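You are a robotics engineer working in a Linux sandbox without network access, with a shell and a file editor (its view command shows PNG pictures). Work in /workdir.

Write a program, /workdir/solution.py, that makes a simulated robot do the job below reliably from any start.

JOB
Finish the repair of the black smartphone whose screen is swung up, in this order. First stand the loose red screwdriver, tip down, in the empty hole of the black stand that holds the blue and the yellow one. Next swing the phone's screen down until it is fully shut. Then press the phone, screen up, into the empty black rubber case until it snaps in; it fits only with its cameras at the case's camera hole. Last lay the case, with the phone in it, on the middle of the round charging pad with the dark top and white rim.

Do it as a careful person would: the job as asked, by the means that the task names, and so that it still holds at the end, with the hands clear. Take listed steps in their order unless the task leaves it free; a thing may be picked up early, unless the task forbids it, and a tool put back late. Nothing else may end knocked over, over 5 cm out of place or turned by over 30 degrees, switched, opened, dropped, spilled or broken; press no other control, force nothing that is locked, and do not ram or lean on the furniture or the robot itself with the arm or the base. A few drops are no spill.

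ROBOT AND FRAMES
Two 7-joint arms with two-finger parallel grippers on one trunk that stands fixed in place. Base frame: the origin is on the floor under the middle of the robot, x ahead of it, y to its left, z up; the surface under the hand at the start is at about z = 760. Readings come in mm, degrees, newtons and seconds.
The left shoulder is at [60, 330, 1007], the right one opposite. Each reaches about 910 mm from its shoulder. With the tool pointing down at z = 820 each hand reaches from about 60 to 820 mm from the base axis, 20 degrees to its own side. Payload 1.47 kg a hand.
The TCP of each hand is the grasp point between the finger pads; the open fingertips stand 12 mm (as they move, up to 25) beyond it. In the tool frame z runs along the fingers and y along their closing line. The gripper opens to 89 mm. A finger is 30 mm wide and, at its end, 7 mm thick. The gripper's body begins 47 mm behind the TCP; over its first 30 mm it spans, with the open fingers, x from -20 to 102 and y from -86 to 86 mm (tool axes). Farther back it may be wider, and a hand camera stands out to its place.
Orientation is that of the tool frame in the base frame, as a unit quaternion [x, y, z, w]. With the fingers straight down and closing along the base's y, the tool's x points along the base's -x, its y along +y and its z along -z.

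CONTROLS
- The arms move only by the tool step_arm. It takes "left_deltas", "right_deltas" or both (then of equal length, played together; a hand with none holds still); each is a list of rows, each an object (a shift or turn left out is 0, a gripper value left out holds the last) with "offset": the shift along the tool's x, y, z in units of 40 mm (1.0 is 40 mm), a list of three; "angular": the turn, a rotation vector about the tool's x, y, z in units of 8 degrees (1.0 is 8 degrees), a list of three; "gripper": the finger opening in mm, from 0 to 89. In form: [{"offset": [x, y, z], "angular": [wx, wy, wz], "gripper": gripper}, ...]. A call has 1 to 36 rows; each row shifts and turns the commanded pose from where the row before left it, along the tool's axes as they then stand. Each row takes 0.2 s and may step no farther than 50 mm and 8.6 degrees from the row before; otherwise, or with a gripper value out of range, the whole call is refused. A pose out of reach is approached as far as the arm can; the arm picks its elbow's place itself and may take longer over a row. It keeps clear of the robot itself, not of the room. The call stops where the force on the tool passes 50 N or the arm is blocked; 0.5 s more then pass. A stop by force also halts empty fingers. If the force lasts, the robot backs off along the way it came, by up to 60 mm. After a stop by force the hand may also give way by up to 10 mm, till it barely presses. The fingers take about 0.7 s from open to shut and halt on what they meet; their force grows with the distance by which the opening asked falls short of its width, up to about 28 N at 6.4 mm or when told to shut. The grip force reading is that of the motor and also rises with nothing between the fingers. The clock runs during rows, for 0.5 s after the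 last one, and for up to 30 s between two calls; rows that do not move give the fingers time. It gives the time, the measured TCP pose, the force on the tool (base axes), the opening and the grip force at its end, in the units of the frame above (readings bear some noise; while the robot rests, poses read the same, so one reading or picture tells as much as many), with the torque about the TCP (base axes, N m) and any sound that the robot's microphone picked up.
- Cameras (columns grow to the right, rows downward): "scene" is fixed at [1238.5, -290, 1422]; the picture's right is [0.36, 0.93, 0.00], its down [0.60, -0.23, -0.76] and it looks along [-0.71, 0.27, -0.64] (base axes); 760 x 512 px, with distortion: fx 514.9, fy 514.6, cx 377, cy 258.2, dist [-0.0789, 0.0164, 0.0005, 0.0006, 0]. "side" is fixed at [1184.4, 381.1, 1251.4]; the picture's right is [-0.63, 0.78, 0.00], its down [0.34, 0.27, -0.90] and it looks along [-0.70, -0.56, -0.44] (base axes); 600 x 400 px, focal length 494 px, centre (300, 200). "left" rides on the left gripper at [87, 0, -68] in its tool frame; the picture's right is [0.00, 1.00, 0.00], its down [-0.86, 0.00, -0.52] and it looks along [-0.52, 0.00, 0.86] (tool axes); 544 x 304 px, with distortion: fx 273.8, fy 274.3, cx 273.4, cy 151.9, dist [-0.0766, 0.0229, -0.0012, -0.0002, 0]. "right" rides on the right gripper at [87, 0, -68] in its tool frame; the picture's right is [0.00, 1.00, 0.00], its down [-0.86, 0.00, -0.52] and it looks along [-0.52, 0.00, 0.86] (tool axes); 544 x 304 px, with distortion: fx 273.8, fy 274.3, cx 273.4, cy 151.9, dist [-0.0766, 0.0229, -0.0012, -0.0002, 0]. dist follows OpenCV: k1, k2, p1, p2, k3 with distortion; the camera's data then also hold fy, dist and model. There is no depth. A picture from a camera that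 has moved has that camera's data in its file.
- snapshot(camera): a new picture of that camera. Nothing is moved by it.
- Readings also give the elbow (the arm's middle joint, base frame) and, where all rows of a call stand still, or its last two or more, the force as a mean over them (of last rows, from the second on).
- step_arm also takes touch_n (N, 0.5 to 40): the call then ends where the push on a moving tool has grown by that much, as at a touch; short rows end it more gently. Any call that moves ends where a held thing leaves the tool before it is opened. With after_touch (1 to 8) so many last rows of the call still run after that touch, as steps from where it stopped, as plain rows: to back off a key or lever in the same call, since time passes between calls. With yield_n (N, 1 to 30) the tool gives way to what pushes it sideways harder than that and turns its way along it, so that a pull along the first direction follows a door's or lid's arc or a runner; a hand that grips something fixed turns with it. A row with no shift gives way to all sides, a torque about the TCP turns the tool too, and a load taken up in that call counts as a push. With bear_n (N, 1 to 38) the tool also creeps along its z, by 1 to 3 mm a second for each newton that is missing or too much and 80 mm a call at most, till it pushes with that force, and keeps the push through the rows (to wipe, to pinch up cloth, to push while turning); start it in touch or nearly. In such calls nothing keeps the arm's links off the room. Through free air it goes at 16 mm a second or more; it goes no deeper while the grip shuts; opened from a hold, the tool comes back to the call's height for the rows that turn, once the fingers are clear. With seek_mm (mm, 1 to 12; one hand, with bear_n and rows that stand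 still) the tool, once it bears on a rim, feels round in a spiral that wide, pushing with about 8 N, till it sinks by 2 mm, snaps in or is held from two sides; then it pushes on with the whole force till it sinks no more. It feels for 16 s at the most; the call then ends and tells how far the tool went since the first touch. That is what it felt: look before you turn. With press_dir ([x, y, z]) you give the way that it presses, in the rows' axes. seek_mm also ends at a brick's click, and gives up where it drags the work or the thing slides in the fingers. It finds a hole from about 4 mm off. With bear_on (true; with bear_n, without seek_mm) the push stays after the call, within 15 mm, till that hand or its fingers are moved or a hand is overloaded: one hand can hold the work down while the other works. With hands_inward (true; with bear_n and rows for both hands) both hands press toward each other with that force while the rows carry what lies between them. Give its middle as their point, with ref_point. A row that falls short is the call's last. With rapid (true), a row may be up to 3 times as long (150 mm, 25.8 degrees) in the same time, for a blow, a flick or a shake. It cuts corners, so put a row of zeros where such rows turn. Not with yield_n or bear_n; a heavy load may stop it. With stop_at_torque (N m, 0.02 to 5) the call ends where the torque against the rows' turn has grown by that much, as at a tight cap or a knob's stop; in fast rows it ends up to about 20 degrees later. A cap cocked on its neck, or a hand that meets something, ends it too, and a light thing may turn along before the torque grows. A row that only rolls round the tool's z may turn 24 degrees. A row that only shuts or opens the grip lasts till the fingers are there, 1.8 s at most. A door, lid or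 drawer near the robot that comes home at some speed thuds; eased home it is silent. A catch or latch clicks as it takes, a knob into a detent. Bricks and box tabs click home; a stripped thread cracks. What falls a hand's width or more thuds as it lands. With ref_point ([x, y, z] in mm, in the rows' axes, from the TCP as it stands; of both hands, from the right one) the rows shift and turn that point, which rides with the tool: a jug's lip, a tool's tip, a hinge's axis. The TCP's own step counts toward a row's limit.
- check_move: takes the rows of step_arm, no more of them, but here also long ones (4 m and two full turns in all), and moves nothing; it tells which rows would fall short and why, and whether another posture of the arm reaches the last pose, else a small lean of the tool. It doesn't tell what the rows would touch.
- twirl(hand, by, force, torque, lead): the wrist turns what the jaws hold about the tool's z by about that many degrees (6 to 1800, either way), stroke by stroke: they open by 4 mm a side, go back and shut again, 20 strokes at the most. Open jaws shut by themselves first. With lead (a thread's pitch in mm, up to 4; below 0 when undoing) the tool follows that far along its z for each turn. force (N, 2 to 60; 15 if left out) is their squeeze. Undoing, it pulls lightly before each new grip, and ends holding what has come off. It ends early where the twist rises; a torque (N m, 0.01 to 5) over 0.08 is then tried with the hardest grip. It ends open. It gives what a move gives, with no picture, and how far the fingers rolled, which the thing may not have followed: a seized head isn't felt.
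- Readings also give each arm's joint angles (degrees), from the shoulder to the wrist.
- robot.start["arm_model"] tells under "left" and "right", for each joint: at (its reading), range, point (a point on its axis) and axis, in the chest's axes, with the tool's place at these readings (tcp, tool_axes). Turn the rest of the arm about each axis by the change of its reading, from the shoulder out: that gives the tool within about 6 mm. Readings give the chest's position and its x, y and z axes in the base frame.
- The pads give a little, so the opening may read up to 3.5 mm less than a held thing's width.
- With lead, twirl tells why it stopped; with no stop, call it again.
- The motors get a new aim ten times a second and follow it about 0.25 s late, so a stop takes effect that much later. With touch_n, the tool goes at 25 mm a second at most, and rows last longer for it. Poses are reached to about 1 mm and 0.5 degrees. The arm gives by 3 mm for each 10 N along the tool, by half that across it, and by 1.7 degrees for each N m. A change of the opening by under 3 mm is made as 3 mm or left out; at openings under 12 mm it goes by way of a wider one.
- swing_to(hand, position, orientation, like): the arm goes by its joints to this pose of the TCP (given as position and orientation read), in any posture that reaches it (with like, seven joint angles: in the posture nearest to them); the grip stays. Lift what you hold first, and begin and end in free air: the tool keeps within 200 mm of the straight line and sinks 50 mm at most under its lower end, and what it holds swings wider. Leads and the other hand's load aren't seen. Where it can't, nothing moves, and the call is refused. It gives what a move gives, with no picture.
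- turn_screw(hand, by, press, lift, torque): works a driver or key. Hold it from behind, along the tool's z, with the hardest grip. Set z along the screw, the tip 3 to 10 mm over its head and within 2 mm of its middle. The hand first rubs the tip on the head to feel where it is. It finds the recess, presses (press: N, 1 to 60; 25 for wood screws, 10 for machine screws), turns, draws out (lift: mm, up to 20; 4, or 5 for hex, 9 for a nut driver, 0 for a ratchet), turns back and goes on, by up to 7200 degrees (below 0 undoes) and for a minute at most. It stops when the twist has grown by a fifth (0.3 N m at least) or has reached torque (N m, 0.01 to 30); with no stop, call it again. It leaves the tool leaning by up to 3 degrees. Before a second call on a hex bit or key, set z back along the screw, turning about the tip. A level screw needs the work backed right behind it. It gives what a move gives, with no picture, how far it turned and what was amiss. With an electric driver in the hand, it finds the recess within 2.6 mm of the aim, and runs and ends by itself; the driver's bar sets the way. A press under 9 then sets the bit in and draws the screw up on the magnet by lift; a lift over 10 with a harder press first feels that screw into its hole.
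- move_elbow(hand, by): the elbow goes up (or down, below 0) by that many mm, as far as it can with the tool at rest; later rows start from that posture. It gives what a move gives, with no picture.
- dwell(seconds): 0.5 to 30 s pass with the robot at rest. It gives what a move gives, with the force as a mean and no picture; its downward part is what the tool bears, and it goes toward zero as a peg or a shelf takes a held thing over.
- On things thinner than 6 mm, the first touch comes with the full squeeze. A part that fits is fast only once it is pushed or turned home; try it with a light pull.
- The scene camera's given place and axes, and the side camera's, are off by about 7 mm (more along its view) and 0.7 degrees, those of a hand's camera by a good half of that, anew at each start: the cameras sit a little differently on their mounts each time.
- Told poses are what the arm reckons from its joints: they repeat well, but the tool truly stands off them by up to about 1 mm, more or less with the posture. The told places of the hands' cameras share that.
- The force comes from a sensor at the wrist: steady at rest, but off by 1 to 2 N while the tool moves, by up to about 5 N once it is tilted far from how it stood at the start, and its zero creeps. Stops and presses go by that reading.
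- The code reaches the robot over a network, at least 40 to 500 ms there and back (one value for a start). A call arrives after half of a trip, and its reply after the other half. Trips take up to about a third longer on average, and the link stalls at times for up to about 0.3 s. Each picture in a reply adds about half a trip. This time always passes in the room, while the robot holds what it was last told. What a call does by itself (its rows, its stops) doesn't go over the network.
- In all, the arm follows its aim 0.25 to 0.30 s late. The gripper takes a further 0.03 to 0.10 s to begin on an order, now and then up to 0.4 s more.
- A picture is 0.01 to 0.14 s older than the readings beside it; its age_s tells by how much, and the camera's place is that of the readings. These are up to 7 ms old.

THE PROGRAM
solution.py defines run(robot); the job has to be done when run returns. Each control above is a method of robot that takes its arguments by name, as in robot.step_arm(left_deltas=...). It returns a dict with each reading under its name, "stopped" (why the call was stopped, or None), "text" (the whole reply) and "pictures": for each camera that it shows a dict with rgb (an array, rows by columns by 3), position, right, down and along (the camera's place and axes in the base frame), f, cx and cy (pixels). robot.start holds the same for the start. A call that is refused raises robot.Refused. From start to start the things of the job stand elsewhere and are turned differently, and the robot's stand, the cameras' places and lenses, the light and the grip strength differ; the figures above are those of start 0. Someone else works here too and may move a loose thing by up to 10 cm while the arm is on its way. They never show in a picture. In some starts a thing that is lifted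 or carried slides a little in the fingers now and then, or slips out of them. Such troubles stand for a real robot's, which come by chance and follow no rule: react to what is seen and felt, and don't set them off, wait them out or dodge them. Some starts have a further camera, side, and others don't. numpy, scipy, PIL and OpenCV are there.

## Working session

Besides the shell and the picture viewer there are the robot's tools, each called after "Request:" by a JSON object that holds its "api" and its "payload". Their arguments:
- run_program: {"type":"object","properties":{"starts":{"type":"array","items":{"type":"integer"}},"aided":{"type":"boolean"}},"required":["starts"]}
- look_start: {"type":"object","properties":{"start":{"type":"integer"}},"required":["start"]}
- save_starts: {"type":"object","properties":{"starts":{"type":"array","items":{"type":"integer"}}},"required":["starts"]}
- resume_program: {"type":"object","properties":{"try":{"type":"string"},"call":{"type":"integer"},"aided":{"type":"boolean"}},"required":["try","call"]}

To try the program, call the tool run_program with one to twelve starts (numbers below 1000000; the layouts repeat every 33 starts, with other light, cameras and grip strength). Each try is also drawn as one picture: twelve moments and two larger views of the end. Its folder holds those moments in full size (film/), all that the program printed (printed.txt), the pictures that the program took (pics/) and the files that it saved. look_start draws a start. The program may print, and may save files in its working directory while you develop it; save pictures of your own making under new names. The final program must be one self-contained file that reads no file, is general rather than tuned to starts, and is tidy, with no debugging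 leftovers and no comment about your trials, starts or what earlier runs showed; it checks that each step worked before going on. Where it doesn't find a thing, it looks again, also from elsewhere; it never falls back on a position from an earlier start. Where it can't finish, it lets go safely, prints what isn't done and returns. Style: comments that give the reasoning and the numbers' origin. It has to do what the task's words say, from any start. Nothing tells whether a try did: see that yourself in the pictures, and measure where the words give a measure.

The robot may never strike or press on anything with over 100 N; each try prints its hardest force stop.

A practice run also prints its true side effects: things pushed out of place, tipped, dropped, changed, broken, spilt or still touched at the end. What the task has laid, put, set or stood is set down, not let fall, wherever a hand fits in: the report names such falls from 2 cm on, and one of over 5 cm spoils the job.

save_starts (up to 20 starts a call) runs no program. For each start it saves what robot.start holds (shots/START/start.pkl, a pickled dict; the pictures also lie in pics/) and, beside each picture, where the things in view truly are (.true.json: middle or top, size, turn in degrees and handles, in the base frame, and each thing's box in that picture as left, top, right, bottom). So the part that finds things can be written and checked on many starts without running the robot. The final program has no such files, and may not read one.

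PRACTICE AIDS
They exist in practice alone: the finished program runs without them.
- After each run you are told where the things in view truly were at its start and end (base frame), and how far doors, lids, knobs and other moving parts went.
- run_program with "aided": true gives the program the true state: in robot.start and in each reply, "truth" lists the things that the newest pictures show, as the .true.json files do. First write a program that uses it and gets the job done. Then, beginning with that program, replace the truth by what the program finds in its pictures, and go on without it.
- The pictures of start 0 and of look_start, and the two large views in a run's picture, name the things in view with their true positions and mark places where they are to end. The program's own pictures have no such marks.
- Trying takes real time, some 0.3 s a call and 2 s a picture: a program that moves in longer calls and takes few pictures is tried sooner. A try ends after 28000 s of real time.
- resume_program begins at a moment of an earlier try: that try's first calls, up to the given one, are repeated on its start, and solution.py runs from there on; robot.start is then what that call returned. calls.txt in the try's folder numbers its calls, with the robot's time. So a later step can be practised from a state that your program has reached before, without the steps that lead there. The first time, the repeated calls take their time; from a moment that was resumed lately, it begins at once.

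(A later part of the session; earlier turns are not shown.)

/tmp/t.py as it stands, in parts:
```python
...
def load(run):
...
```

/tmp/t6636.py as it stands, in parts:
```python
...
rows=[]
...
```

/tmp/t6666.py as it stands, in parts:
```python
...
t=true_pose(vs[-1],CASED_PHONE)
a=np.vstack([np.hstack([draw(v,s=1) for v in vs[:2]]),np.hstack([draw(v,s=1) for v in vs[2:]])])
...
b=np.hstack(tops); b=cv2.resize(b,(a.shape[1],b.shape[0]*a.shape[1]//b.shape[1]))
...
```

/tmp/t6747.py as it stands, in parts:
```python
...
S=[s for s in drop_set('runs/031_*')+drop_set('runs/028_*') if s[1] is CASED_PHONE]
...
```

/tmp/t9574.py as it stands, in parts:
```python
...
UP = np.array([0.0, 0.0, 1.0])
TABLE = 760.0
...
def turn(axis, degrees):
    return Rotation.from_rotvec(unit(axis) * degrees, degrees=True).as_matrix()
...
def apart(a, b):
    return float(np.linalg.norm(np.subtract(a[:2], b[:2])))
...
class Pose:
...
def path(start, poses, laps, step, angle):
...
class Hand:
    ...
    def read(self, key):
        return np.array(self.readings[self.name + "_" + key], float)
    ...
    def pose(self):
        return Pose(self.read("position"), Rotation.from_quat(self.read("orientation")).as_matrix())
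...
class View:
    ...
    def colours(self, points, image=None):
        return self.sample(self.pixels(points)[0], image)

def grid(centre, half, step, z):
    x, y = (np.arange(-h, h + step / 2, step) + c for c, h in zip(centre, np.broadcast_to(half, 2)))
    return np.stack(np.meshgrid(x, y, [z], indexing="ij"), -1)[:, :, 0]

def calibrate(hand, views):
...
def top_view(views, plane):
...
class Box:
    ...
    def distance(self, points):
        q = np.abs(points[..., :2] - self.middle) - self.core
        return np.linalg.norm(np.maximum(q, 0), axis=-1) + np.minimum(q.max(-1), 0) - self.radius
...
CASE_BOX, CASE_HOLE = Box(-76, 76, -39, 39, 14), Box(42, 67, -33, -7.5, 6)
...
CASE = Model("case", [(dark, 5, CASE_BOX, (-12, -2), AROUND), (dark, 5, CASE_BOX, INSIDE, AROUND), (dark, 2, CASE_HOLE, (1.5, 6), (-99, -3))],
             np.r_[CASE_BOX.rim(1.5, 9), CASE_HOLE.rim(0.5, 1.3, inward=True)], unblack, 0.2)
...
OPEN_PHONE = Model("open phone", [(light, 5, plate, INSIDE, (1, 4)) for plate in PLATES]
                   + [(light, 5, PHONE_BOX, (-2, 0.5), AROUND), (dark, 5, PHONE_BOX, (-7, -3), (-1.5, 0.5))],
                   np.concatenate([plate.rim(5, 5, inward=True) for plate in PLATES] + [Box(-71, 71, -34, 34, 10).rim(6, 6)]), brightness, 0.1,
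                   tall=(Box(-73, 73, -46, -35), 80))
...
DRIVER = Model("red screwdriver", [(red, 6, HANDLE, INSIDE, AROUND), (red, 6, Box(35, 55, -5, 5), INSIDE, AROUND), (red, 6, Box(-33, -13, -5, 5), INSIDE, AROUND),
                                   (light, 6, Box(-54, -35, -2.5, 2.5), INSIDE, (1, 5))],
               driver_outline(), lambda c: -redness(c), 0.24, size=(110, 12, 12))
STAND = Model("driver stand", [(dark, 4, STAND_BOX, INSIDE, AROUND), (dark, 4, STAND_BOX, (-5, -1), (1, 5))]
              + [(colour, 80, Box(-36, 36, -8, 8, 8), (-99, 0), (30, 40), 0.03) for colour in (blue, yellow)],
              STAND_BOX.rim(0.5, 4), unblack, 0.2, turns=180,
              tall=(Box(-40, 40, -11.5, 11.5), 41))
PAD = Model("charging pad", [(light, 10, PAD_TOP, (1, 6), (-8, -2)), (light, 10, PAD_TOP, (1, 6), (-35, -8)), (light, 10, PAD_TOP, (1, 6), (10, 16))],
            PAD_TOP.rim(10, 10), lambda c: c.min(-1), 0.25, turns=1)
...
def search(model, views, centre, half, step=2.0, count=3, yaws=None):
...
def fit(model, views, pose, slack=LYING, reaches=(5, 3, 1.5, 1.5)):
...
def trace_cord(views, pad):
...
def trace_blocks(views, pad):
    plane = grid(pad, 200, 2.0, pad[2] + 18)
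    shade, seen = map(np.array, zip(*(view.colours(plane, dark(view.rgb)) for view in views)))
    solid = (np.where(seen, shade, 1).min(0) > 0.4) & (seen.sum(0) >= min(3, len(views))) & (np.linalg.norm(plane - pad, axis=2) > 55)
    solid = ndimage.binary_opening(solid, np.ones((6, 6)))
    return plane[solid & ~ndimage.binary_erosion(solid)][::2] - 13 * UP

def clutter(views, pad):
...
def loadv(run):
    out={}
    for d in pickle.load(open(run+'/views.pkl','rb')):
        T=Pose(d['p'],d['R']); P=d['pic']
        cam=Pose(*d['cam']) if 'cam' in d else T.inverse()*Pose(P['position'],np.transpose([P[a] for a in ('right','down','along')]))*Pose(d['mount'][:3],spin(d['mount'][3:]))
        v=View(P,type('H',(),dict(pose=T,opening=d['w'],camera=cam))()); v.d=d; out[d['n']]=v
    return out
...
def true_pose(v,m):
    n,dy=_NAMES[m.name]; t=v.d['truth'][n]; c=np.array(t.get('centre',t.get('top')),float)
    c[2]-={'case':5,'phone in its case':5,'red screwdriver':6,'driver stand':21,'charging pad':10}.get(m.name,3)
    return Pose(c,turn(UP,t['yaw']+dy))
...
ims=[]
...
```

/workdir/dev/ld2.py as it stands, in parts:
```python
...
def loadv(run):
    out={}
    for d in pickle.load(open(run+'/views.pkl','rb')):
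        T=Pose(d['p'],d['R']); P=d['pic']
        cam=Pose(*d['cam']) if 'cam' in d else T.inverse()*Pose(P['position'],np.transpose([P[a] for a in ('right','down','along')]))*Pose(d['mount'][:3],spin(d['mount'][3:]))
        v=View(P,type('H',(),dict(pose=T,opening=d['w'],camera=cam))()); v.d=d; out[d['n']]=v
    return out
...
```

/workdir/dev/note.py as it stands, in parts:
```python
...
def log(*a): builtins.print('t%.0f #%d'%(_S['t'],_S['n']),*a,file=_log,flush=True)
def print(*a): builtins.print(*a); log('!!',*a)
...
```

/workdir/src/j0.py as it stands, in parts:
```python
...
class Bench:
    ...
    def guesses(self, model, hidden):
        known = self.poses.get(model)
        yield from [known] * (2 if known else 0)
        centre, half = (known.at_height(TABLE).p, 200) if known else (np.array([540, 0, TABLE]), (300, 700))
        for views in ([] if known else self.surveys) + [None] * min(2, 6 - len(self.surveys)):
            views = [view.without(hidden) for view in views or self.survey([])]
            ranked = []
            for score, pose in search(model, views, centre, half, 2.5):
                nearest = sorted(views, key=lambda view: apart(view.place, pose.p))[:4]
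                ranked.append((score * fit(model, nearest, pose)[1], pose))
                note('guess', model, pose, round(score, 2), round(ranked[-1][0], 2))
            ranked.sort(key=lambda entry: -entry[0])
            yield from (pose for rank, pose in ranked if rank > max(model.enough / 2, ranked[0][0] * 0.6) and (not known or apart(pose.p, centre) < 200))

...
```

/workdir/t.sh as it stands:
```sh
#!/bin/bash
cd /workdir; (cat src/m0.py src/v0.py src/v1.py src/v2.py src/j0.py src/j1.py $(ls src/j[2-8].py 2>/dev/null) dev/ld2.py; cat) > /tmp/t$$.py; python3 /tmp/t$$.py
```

View /workdir/v/a.png

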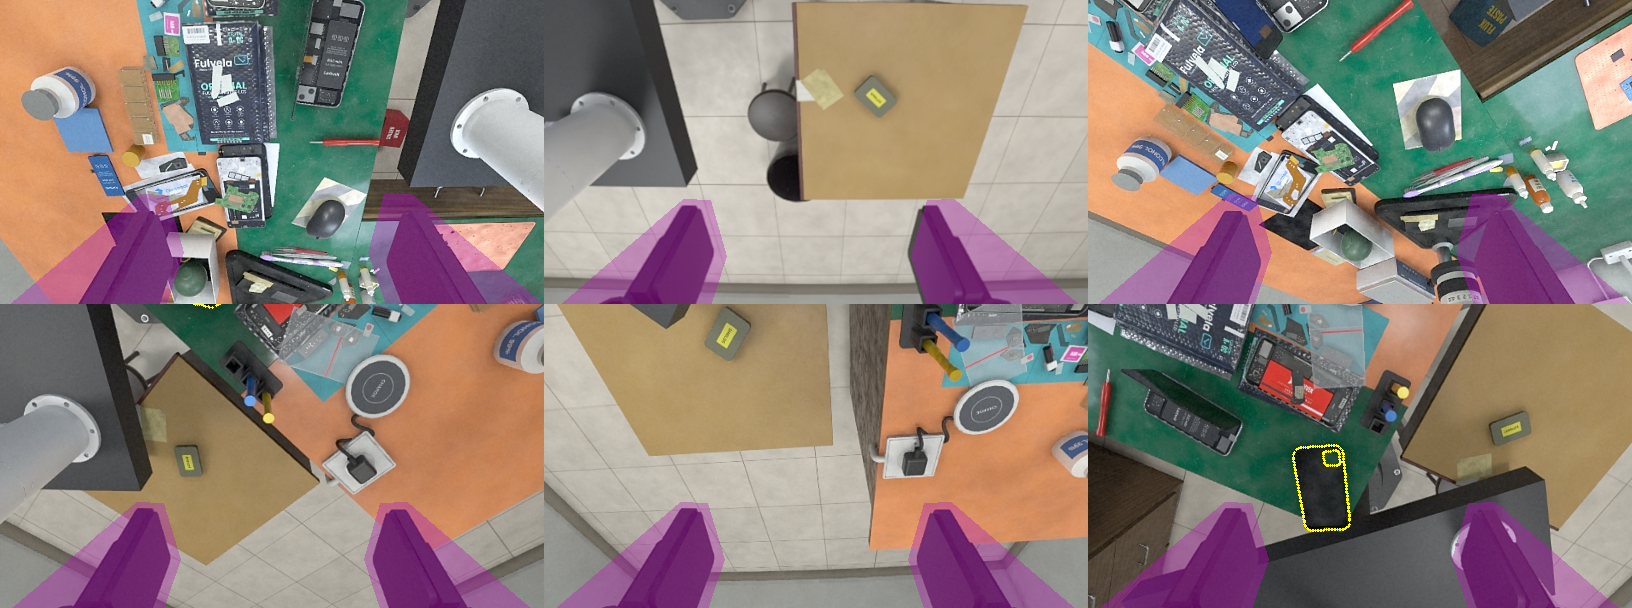

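```bash
cd /workdir && python3 - <<'EOF'
def sub(f,a,b):
    s=open(f).read(); assert s.count(a)==1,(f,a,s.count(a)); open(f,'w').write(s.replace(a,b))
sub('src/j0.py','''                nearest = sorted(views, key=lambda view: apart(view.place, pose.p))[:4]
                ranked.append((score * fit(model, nearest, pose)[1], pose))
''','''                nearest = sorted(views, key=lambda view: (not view.colours([[pose.p]])[1].all(), apart(view.place, pose.p)))
                ranked.append((score * fit(model, nearest[:3], pose)[1] ** 2, pose))
''')
sub('src/j0.py','rank > max(model.enough / 2, ranked[0][0] * 0.6)','rank > max(model.enough / 3, ranked[0][0] / 2)')
EOF
./t.sh <<'EOF'
def note(tag,m,pose,*a): L.append((pose,a))
for r in sorted(glob.glob('runs/038*')):
    V=loadv(r); S=list(V.values()); T={}
    for v in S: T.update(v.d['truth'])
    S[-1].d['truth']=T; b=Bench.__new__(Bench); b.poses={}; b.surveys=[S]; out=[]
    for m in (STAND,DRIVER,OPEN_PHONE,CASE,PAD):
        L=[]; next(b.guesses(m,None)); t=true_pose(S[-1],m)
        out.append('%s %.2f/%.2f'%(m.name[-6:],max([a[1] for p,a in L if apart(p.p,t.p)<10],default=0),max([a[1] for p,a in L if apart(p.p,t.p)>=10],default=0)))
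    print(r,out)
EOF
```

```text
runs/038_start1 [' stand 0.63/0.06', 'driver 0.46/0.15', ' phone 0.11/0.02', 'case 0.00/0.11', 'ng pad 0.49/0.04']
runs/038_start15 [' stand 0.57/0.07', 'driver 0.44/0.23', ' phone 0.05/0.02', 'case 0.22/0.06', 'ng pad 0.15/0.05']Traceback (most recent call last):
  File "/tmp/t9602.py", line 1210, in <module>
    L=[]; next(b.guesses(m,None)); t=true_pose(S[-1],m)
          ~~~~^^^^^^^^^^^^^^^^^^^
  File "/tmp/t9602.py", line 683, in guesses
    views = [view.without(hidden) for view in views or self.survey([])]
                                                       ~~~~~~~~~~~^^^^
  File "/tmp/t9602.py", line 629, in survey
    for hand in self.hands:
                ^^^^^^^^^^
AttributeError: 'Bench' object has no attribute 'hands'
```

```bash
cd /workdir && ./t.sh <<'EOF'
for r in sorted(glob.glob('runs/038*')):
    V=loadv(r); S=list(V.values()); T={}
    for v in S: T.update(v.d['truth'])
    for h in ('left','right'):
        W=[v for v in S if v.d['hand']==h]
        for v in W: v.hand=W[0].hand
        calibrate(W[0].hand,W)
    S[-1].d['truth']=T; print(r)
    for m in (STAND,DRIVER,OPEN_PHONE,CASE,PAD):
        t=true_pose(S[-1],m); rows=[]
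        for score,pose in search(m,S,np.array([540,0,TABLE]),(300,700),2.5):
            near=sorted(S,key=lambda view: (not view.colours([[pose.p]])[1].all(), apart(view.place, pose.p)))
            rows.append('%s %.2f j3 %.2f j4 %.2f s %.2f'%('T' if apart(pose.p,t.p)<10 else 'f',score,fit(m,near[:3],pose)[1],fit(m,near[:4],pose)[1],np.mean([fit(m,[v],pose)[1] for v in near[:3]])))
        print('  ',m.name[-6:].ljust(6),' | '.join(rows))
EOF
```

```text
runs/038_start1
    stand T 0.78 j3 0.95 j4 0.92 s 0.96 | f 0.46 j3 0.37 j4 0.37 s 0.24 | f 0.45 j3 0.49 j4 0.49 s 0.46
   driver T 0.74 j3 1.00 j4 1.00 s 1.00 | f 0.36 j3 0.49 j4 0.44 s 0.44 | f 0.27 j3 0.88 j4 0.88 s 0.89
    phone T 0.35 j3 0.69 j4 0.73 s 0.82 | f 0.15 j3 0.53 j4 0.53 s 0.58 | f 0.15 j3 0.29 j4 0.29 s 0.24
   case   f 0.35 j3 0.54 j4 0.54 s 0.70 | f 0.34 j3 0.29 j4 0.32 s 0.38 | f 0.33 j3 0.38 j4 0.35 s 0.48
   ng pad T 0.72 j3 0.99 j4 0.99 s 1.00 | f 0.22 j3 0.41 j4 0.41 s 0.47 | f 0.19 j3 0.32 j4 0.32 s 0.22
runs/038_start15
    stand T 0.84 j3 0.96 j4 0.96 s 1.00 | f 0.40 j3 0.41 j4 0.41 s 0.44 | f 0.18 j3 0.35 j4 0.30 s 0.39
   driver T 0.79 j3 0.99 j4 1.00 s 1.00 | f 0.40 j3 0.54 j4 0.53 s 0.55 | f 0.27 j3 0.86 j4 0.86 s 0.57
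    phone T 0.33 j3 0.85 j4 0.83 s 0.85 | f 0.16 j3 0.35 j4 0.35 s 0.37 | f 0.15 j3 0.32 j4 0.32 s 0.22
   case   T 0.58 j3 0.92 j4 0.94 s 0.97 | f 0.47 j3 0.46 j4 0.46 s 0.33 | f 0.44 j3 0.36 j4 0.39 s 0.39
   ng pad T 0.49 j3 0.78 j4 0.73 s 0.90 | f 0.29 j3 0.39 j4 0.39 s 0.26 | f 0.26 j3 0.52 j4 0.52 s 0.58
runs/038_start17
    stand T 0.79 j3 0.91 j4 0.88 s 0.97 | f 0.16 j3 0.33 j4 0.33 s 0.37 | f 0.15 j3 0.64 j4 0.64 s 0.72
   driver T 0.72 j3 0.92 j4 0.92 s 0.96 | f 0.37 j3 0.48 j4 0.44 s 0.48 | f 0.15 j3 0.35 j4 0.31 s 0.22
    phone T 0.24 j3 0.73 j4 0.73 s 0.80 | f 0.14 j3 0.39 j4 0.39 s 0.27 | f 0.13 j3 0.42 j4 0.42 s 0.53
   case   T 0.72 j3 0.93 j4 0.90 s 0.92 | f 0.34 j3 0.58 j4 0.58 s 0.58 | f 0.32 j3 0.18 j4 0.15 s 0.22
   ng pad T 0.53 j3 0.94 j4 0.94 s 0.94 | f 0.22 j3 0.34 j4 0.34 s 0.23 | f 0.21 j3 0.26 j4 0.24 s 0.25
runs/038_start28
    stand T 0.80 j3 0.94 j4 0.95 s 0.93 | f 0.17 j3 0.45 j4 0.46 s 0.59 | f 0.14 j3 0.63 j4 0.63 s 0.44
   driver T 0.75 j3 1.00 j4 1.00 s 1.00 | f 0.39 j3 0.40 j4 0.47 s 0.47 | f 0.15 j3 0.30 j4 0.30 s 0.29
    phone T 0.22 j3 0.82 j4 0.81 s 0.85 | f 0.15 j3 0.35 j4 0.35 s 0.38 | f 0.14 j3 0.44 j4 0.44 s 0.29
   case   T 0.66 j3 0.96 j4 0.96 s 0.97 | f 0.41 j3 0.58 j4 0.59 s 0.59 | f 0.31 j3 0.10 j4 0.09 s 0.12
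   ng pad T 0.57 j3 1.00 j4 1.00 s 1.00 | f 0.35 j3 0.69 j4 0.69 s 0.45 | f 0.22 j3 0.56 j4 0.56 s 0.36
runs/038_start3
    stand T 0.81 j3 0.92 j4 0.94 s 0.94 | f 0.19 j3 0.67 j4 0.68 s 0.75 | f 0.18 j3 0.36 j4 0.33 s 0.41
   driver T 0.80 j3 1.00 j4 1.00 s 1.00 | f 0.38 j3 0.44 j4 0.42 s 0.45 | f 0.15 j3 0.39 j4 0.39 s 0.42
    phone T 0.30 j3 0.80 j4 0.80 s 0.83 | f 0.16 j3 0.36 j4 0.36 s 0.42 | f 0.15 j3 0.37 j4 0.37 s 0.36
   case   T 0.60 j3 0.97 j4 0.97 s 0.96 | f 0.44 j3 0.43 j4 0.43 s 0.46 | f 0.31 j3 0.06 j4 0.06 s 0.10
   ng pad T 0.64 j3 0.96 j4 0.95 s 0.98 | f 0.29 j3 0.66 j4 0.66 s 0.48 | f 0.25 j3 0.31 j4 0.31 s 0.30
```

```bash
cd /workdir && sed -i 's/search(model, views, centre, half, 2.5):/search(model, views, centre, half, 2.5, count=8):/' src/j0.py && ./t.sh <<'EOF'
def note(tag,m,pose,*a): L.append((pose,a))
for r in ['runs/038_start1','runs/038_start15']:
    V=loadv(r); S=list(V.values()); T={}
    for v in S: T.update(v.d['truth'])
    for h in ('left','right'):
        W=[v for v in S if v.d['hand']==h]
        for v in W: v.hand=W[0].hand
        calibrate(W[0].hand,W)
    S[-1].d['truth']=T; b=Bench.__new__(Bench); b.poses={}; b.surveys=[S]; out=[]
    for m in (STAND,DRIVER,OPEN_PHONE,CASE,PAD):
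        L=[]; next(b.guesses(m,None)); t=true_pose(S[-1],m)
        out.append('%s %.2f/%.2f'%(m.name[-6:],max([a[1] for p,a in L if apart(p.p,t.p)<10],default=0),max([a[1] for p,a in L if apart(p.p,t.p)>=10],default=0)))
        if m is CASE: print([(p.p[:2].round(),a) for p,a in L], t.p)
    print(r,out)
    if r.endswith('t1'):
        im=top_view(S,grid(true_pose(S[-1],CASE).p,200,1.0,TABLE+5))[0]; cv2.imwrite('v/a.png',np.clip(255*(im[...,::-1]/255)**0.7,0,255).astype(np.uint8))
EOF
```

```text
[(array([735., 145.]), (0.35, 0.1)), (array([ 352., -228.]), (0.34, 0.03)), (array([470.,  35.]), (0.33, 0.05)), (array([292., -90.]), (0.31, 0.22)), (array([545., 315.]), (0.29, 0.05)), (array([312., 150.]), (0.29, 0.01)), (array([388., 420.]), (0.27, 0.01)), (array([832., 422.]), (0.26, 0.05))] [288. -91. 760.]
runs/038_start1 [' stand 0.70/0.11', 'driver 0.73/0.21', ' phone 0.17/0.04', 'case 0.22/0.10', 'ng pad 0.71/0.04']
[(array([300.,   8.]), (0.58, 0.49)), (array([682., 548.]), (0.47, 0.1)), (array([352., 215.]), (0.44, 0.06)), (array([508., 688.]), (0.35, 0.07)), (array([608., 688.]), (0.33, 0.02)), (array([418., 692.]), (0.32, 0.08)), (array([ 312., -172.]), (0.3, 0.01)), (array([752., 580.]), (0.29, 0.02))] [298.   9. 760.]
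runs/038_start15 [' stand 0.78/0.07', 'driver 0.78/0.20', ' phone 0.23/0.03', 'case 0.49/0.10', 'ng pad 0.30/0.07']
```

View /workdir/v/a.png

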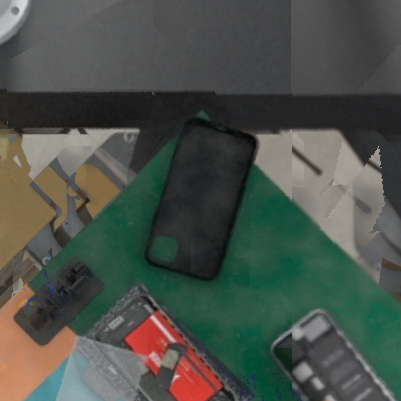

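```bash
cd /workdir && cat > dev/padset.py <<'EOF'
import re
def pad_views(run):
    V=loadv(run); ns=sorted(V); n=None
    for l in open(run+'/log.txt'):
        m=re.match(r't\d+ #(\d+) recognise charging pad \[(.*?)\]',l)
        if m and n is None: n=int(m[1]); pad=np.array(m[2].split(),float)
    if n is None: return None
    return [V[x] for x in ns if x<=n][-2:]+[V[x] for x in ns if x>n][:3],pad
EOF
./t.sh <<'EOF'
exec(open('dev/padset.py').read())
S={}
for r in sorted(glob.glob('runs/0[23]*')):
    s=int(r.split('start')[1])
    if not os.path.exists(r+'/views.pkl'): continue
    try: x=pad_views(r)
    except Exception as e: continue
    if x and len(x[0])==5: S[s]=(r,*x)
D={}; ims=[]
for s,(r,views,pad) in sorted(S.items()):
    top=fit(PAD,views,Pose(pad,np.eye(3)))[0].p+10*UP
    cord,blocks,untidy=trace_cord(views,top),trace_blocks(views,top),clutter(views,top)
    im=top_view(views,grid(top,150,1.0,top[2]))[0]
    D[s]=dict(run=r,top=top,cord=cord-top,blocks=blocks-top,untidy=untidy-top,im=im)
    im=np.clip(255*(im[...,::-1]/255)**0.7,0,255).astype(np.uint8).copy()
    for p in cord-top: cv2.circle(im,(int(p[1]+150),int(p[0]+150)),1,(0,0,255) if p[2]<14 else (0,255,255) if p[2]<18 else (0,255,0),-1)
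    for p in blocks-top: cv2.circle(im,(int(p[1]+150),int(p[0]+150)),1,(255,0,255),-1)
    cv2.putText(im,str(s),(4,20),0,0.7,(255,255,255),2); ims.append(im)
pickle.dump(D,open('dev/pads.pkl','wb')); print(sorted(D))
ims+=[ims[0]*0]*(-len(ims)%6)
cv2.imwrite('v/a.png',np.vstack([np.hstack(ims[i:i+6]) for i in range(0,len(ims),6)]))
EOF
```

```text
[0, 1, 2, 3, 4, 5, 6, 7, 8, 9, 10, 11, 12, 13, 14, 15, 16, 18, 19, 20, 22, 24, 25, 26, 27]
```

View /workdir/v/a.png

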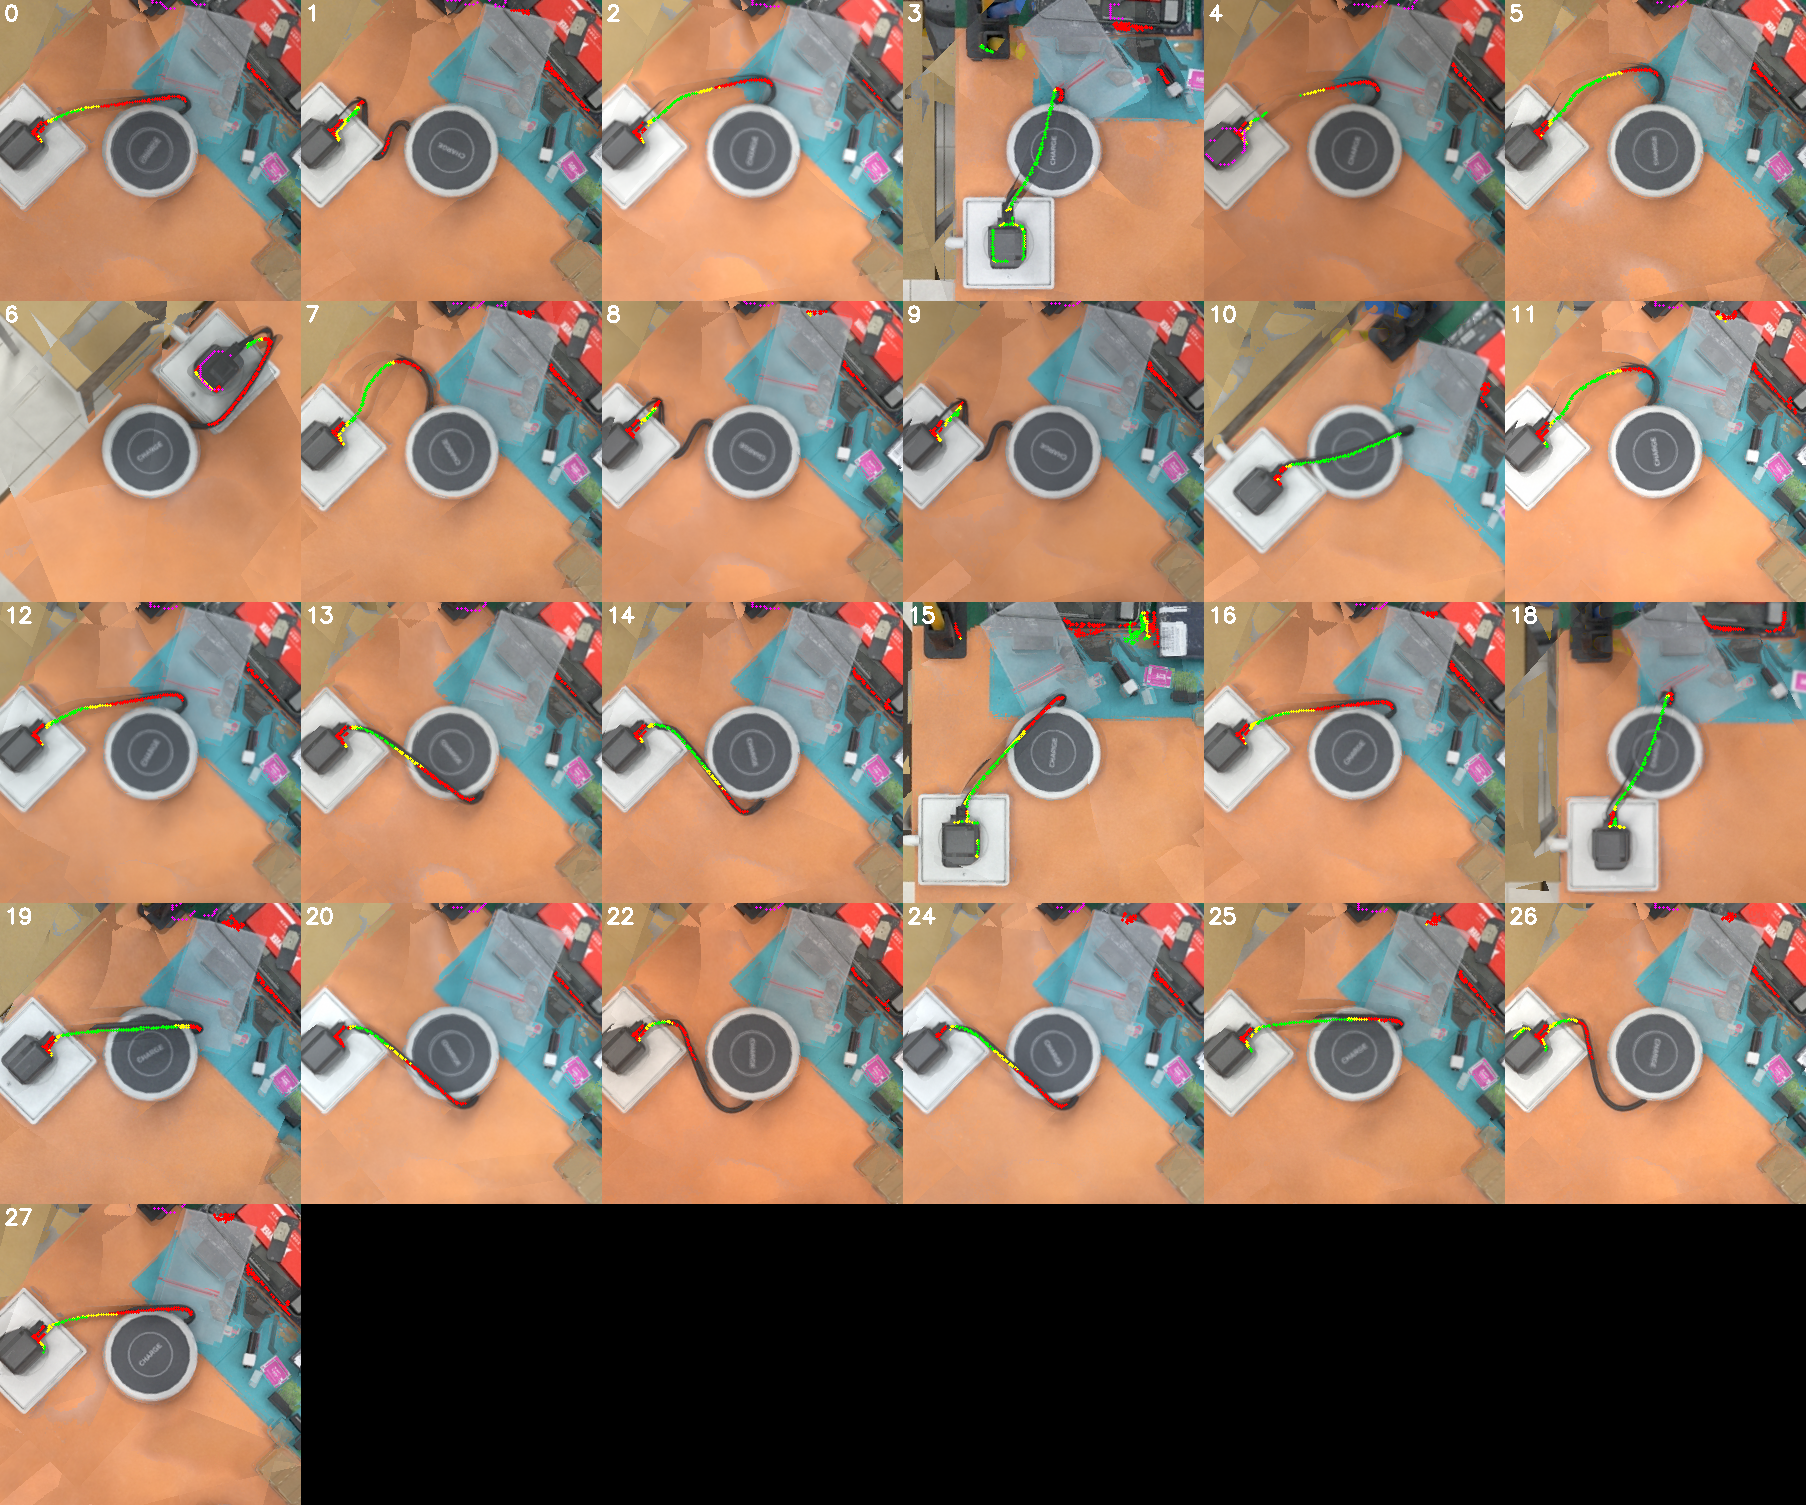

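```bash
cd /workdir && ./t.sh <<'EOF'
import re
D=pickle.load(open('dev/pads.pkl','rb'))
for s,d in D.items():
    obs=np.r_[d['cord'],d['blocks']]; obs=obs[np.hypot(obs[:,0],obs[:,1])<130]
    P=grid((0,0),21,1.5,0); dist=np.hypot(P[...,0],P[...,1]); best={}
    for yaw in range(0,180,3):
        local=obs@turn(UP,yaw); beside=CASE_BOX.distance(local-P[:,:,None]); over=local[:,2]-11
        room=np.where(over>0,np.hypot(np.maximum(beside,0),over),np.maximum(beside,2.5*over)).min(2,initial=99)-2.5
        for m in (-2,0,2,4):
            x=np.where(room>=m,dist,99); k=np.unravel_index(x.argmin(),x.shape)
            if m not in best or x[k]<best[m][0]: best[m]=(round(x[k]),yaw,P[k][:2].round().tolist())
    out=''
    for f in sorted(glob.glob(f'runs/0[23]*_start{s}/log.txt'))[::-1]:
        L=open(f).read(); w=re.findall(r'way  (\[.*?\])',L); l=re.findall(r'laid .*?ERR.*?\n.*? pad charging pad \[.*?\] yaw \S+ ERR (\[.*?\]).*?(\S+) (\[.*?\])\n',L)
        if w and l: out=f[5:8]+' '+w[-1]+' padERR '+l[-1][0]+' sup '+l[-1][1]+' '+l[-1][2]; break
    print(s,[best[m][0] for m in best],best[2][1:],re.sub(' +',' ',out))
EOF
```

```text
0 [0, 0, 0, 0] (90, [0.0, 0.0]) 028 [5.1, 264.0, -15.0, 3.0, 0.0, 12.0, 42.0] padERR [-1.6 -1.2 -7. ] sup 1.0 [ 1.1 -3.5 -10. ]
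1 [0, 0, 0, 0] (0, [0.0, 0.0]) 
2 [0, 0, 0, 0] (72, [0.0, 0.0]) 028 [1.9, 264.0, -3.0, 0.0, 0.0, 0.0, 42.0] padERR [ 0.3 -1.9 -7. ] sup 1.0 [ -0.1 -1.4 -10. ]
3 [0, 0, 0, 0] (54, [0.0, 0.0]) 
4 [0, 0, 0, 0] (72, [0.0, 0.0]) 032 [1.6, 90.0, -9.0, 0.0, 0.0, 0.0, 42.0] padERR [ 2.3 0.3 -7. ] sup 0.96 [ -0.6 -2.7 -10. ]
5 [0, 0, 0, 0] (48, [0.0, 0.0]) 032 [1.7, 318.0, -9.0, 0.0, 0.0, 0.0, 45.0] padERR [ 0.3 -1.2 -7. ] sup 1.0 [ -1.3 -0.6 -10. ]
6 [0, 0, 0, 0] (0, [0.0, 0.0]) 032 [1.5, 24.0, -9.0, 0.0, 0.0, 0.0, 42.0] padERR [ 0.1 -1.5 -7. ] sup 0.82 [ 0.8 -2.4 -10. ]
7 [0, 0, 0, 0] (0, [0.0, 0.0]) 028 [1.1, 204.0, -3.0, 0.0, 0.0, 0.0, 51.0] padERR [ 1. 0.3 -7. ] sup 0.91 [ 0.6 1. -10. ]
8 [0, 0, 0, 0] (0, [0.0, 0.0]) 031 [1.1, 0.0, -3.0, 0.0, 0.0, 0.0, 42.0] padERR [ 0.6 2.6 -7. ] sup 0.8 [ 1.7 2.9 -10. ]
9 [0, 0, 0, 0] (0, [0.0, 0.0]) 031 [1.1, 354.0, -3.0, 0.0, 0.0, 0.0, 42.0] padERR [-0.5 1.6 -7. ] sup 1.0 [ 0.4 5. -10. ]
10 [0, 0, 0, 0] (0, [0.0, 0.0]) 
11 [0, 0, 0, 0] (45, [0.0, 0.0]) 032 [1.7, 48.0, -9.0, 0.0, 0.0, 0.0, 46.0] padERR [ 1.8 0.7 -7. ] sup 0.81 [ -1.1 -2.4 -10. ]
12 [0, 0, 0, 0] (87, [0.0, 0.0]) 031 [3.1, 264.0, -15.0, 0.0, 0.0, 12.0, 42.0] padERR [-1. 1.3 -7. ] sup 0.92 [ -1. -4.3 -10. ]
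13 [12, 14, 16, 20] (60, [0.0, 16.0]) 
14 [0, 0, 0, 0] (45, [0.0, 0.0]) 032 [4.5, 240.0, -27.0, 0.0, 0.0, -24.0, 42.0] padERR [-0.6 1.7 -7. ] sup 0.88 [ -0.2 -1.3 -10. ]
15 [6, 8, 9, 12] (129, [0.0, -9.0]) 034 [11.3, 264.0, -18.0, 0.0, 60.0, 12.0, 60.0] padERR [11.1 5.7 -7. ] sup 0.04 [ 0. -3.3 -10. ]
16 [0, 0, 2, 3] (90, [0.0, -2.0]) 032 [7.4, 264.0, -18.0, 6.0, 0.0, 12.0, 42.0] padERR [-1.3 -0.1 -7. ] sup 0.93 [ 0.6 -7.5 -10. ]
18 [0, 0, 0, 0] (42, [0.0, 0.0]) 033 [2.7, 246.0, -18.0, 0.0, 84.0, 0.0, 48.0] padERR [ 0.6 -1. -7. ] sup 0.79 [ -0.8 -1.5 -10. ]
19 [0, 0, 0, 4] (27, [0.0, 0.0]) 033 [2.9, 192.0, -9.0, 0.0, 60.0, 12.0, 42.0] padERR [ 0.1 1.5 -7. ] sup 0.95 [ -2.3 -0.6 -10. ]
20 [8, 10, 12, 14] (54, [0.0, 12.0]) 
22 [0, 0, 0, 0] (0, [0.0, 0.0]) 033 [1.3, 204.0, -9.0, 0.0, 0.0, 0.0, 42.0] padERR [-0.1 1.3 -7. ] sup 0.59 [-1.5 -2.9 -6. ]
24 [4, 8, 10, 12] (54, [0.0, 10.0]) 033 [16.8, 252.0, -51.0, 0.0, 30.0, -24.0, 42.0] padERR [-9.8 -9.9 -7. ] sup 0.07 [ 7.3 0.1 -10. ]
25 [0, 6, 9, 10] (75, [0.0, -9.0]) 034 [5.9, 204.0, -9.0, 0.0, 60.0, 0.0, 42.0] padERR [18. -5. -7.] sup 0.01 [ -0.7 0.4 -10. ]
26 [0, 0, 0, 0] (0, [0.0, 0.0]) 033 [1.3, 204.0, -9.0, 0.0, 0.0, 0.0, 42.0] padERR [ 0.4 -1.6 -7. ] sup 0.68 [ -0.7 1.5 -10. ]
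27 [0, 2, 4, 6] (90, [0.0, -4.0]) 033 [11.3, 270.0, -9.0, 9.0, 0.0, 0.0, 42.0] padERR [-0.3 1.3 -7. ] sup 0.68 [ -0. -10.1 -10. ]
```

```bash
cd /workdir && ls && cat mk.sh t.sh && wc -l src/* && cat src/v2.py
```

```text
__pycache__
dev
lg.sh
lg2.sh
mk.sh
old
pics
runs
sheet.py
shots
solution.py
src
start0
t.sh
up.py
v
#!/bin/bash
cd /workdir; cat src/m0.py src/v0.py src/v1.py src/v2.py src/j0.py src/j1.py $(ls src/j[2-8].py 2>/dev/null) src/j9.py dev/note.py "$@" > solution.py; python3 -m py_compile solution.py && echo built
#!/bin/bash
cd /workdir; (cat src/m0.py src/v0.py src/v1.py src/v2.py src/j0.py src/j1.py $(ls src/j[2-8].py 2>/dev/null) dev/ld2.py; cat) > /tmp/t$$.py; python3 /tmp/t$$.py
  139 src/j0.py
  170 src/j1.py
  258 src/j2.py
   33 src/j9.py
  268 src/m0.py
   95 src/v0.py
  151 src/v1.py
   71 src/v2.py
 1185 total

CORD_RADIUS = 2.5
Way = collections.namedtuple("Way", "cost yaw grip off back aside height")

def trace_cord(views, pad):
    plane = grid(pad, 140, 1.0, pad[2])
    heights = np.arange(-8, 45, 1.0)
    lines = []
    for view in views:
        tone = np.log(unblack(cv2.GaussianBlur(view.rgb, None, 0.7)) + 10)
        sides = cv2.morphologyEx(tone, cv2.MORPH_CLOSE, cv2.getStructuringElement(cv2.MORPH_ELLIPSE, (11, 11)))
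        black = np.median(view.colours(grid(pad, 24, 3.0, pad[2]), tone)[0])
        line = ramp(sides - tone, 0.1, 0.3) * ramp(black - tone, -0.15, 0.1)
        lines.append(cv2.GaussianBlur(line.astype(np.float32), None, 1.2))
    agreement = []
    for height in heights:
        line, seen = map(np.array, zip(*(view.colours(plane + height * UP, image) for view, image in zip(views, lines))))
        agreement.append(np.where(seen, line + 0.02, 1).prod(0) ** (1 / np.maximum(seen.sum(0), 1)) * (seen.sum(0) >= min(3, len(views))))
    agreement = ndimage.gaussian_filter(np.array(agreement), 1.0)
    best, level = agreement.max(0), heights[agreement.argmax(0)]
    crest = (best > 0.45) & (best > 0.93 * cv2.dilate(best, np.ones((3, 3))))
    points = (plane + level[..., None] * UP)[crest & (level > -2)]
    points = points[np.unique(points // 2.5, axis=0, return_index=True)[1]]
    runs = connected_components(cdist(points, points) < 5)[1]
    return points[[np.ptp(points[runs == run], axis=0).max() > 12 for run in runs]].reshape(-1, 3)

def trace_blocks(views, pad):
    plane = grid(pad, 200, 2.0, pad[2] + 18)
    shade, seen = map(np.array, zip(*(view.colours(plane, dark(view.rgb)) for view in views)))
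    solid = (np.where(seen, shade, 1).min(0) > 0.4) & (seen.sum(0) >= min(3, len(views))) & (np.linalg.norm(plane - pad, axis=2) > 55)
    solid = ndimage.binary_opening(solid, np.ones((6, 6)))
    return plane[solid & ~ndimage.binary_erosion(solid)][::2] - 13 * UP

def clutter(views, pad):
    plane = grid(pad, 280, 2.0, TABLE)
    rough, count = 0, 0
    for view in views:
        colour, seen = view.colours(plane)
        seen = cv2.erode(seen.astype(np.uint8), np.ones((7, 7)))
        contrast = cv2.morphologyEx(cv2.GaussianBlur(colour, None, 0.8), cv2.MORPH_GRADIENT, np.ones((5, 5))).max(2)
        rough, count = rough + seen * ramp(contrast, 15, 40), count + seen
    rough = (rough + 0.1) / (count + 0.2) * (np.linalg.norm(plane - pad, axis=2) > 55)
    return plane[::3, ::3][rough[::3, ::3] > 0.4]

def ways_onto_pad(views, pad, untidy):
    obstacles = np.r_[trace_cord(views, pad), trace_blocks(views, pad)] - pad
    places = grid((-81, 0), (81, 39), 3.0, 0)
    height = np.clip(obstacles[:, 2].max(initial=0) + 17, 42, 60)
    ways = []
    for yaw in range(0, 360, 6):
        local, floor = obstacles @ turn(UP, yaw), (untidy - pad) @ turn(UP, yaw)
        local = local[Box(-190, 76, -90, 90).distance(local) < 10]
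        relative = local - places[:, :, None]
        beside = CASE_BOX.distance(relative)
        over = local[:, 2] - 11
        room_above = beside.min(2, initial=99) - CORD_RADIUS
        room_level = np.where(over > 0, np.hypot(np.maximum(beside, 0), over), np.maximum(beside, 2.5 * over)).min(2, initial=99) - CORD_RADIUS
        relative[..., 1] = np.abs(relative[..., 1]) - np.maximum(local[:, 2], 0) / 5
        room_fingers = Box(-15, 15, 30, 48).distance(relative).min(2, initial=99) - CORD_RADIUS
        for back, aside in itertools.product((0, 30, 60, 84, 108), (0, -12, 12, -24, 24)):
            swept = Box(-76 - back, 76, min(aside, 0) - 39, max(aside, 0) + 39, 14)
            effort = np.hypot(back, 2 * aside) / 50 + np.sum(swept.distance(floor) < 10) / 80
            share = np.linspace(1, 0, 1 + int(max(back, abs(aside)) / 3))
            for off, grip in itertools.product((0, -3, 3, -6, 6, -9, 9), (-9, -18, -27, -39, -51)):
                i, j = np.round(54 - share * back / 3).astype(int), np.round(13 + (off + share * aside) / 3).astype(int)
                rooms = room_above[i[0], j[0]], room_level[i, j].min(), room_fingers[i + grip // 3, j].min()
                squeeze = np.maximum(np.subtract((3.5, 1.5, 2), rooms), 0) @ (2, 1.2, 1.2)
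                cost = squeeze + effort + 0.4 * abs(off) + 0.05 * off ** 2 + (grip / 28) ** 2
                ways.append(Way(cost, yaw, grip, off, back, aside, height))
    DBG.update(obs=obstacles+pad)
    return [min(way for way in ways if way.yaw // 30 == sector) for sector in range(12)]
```

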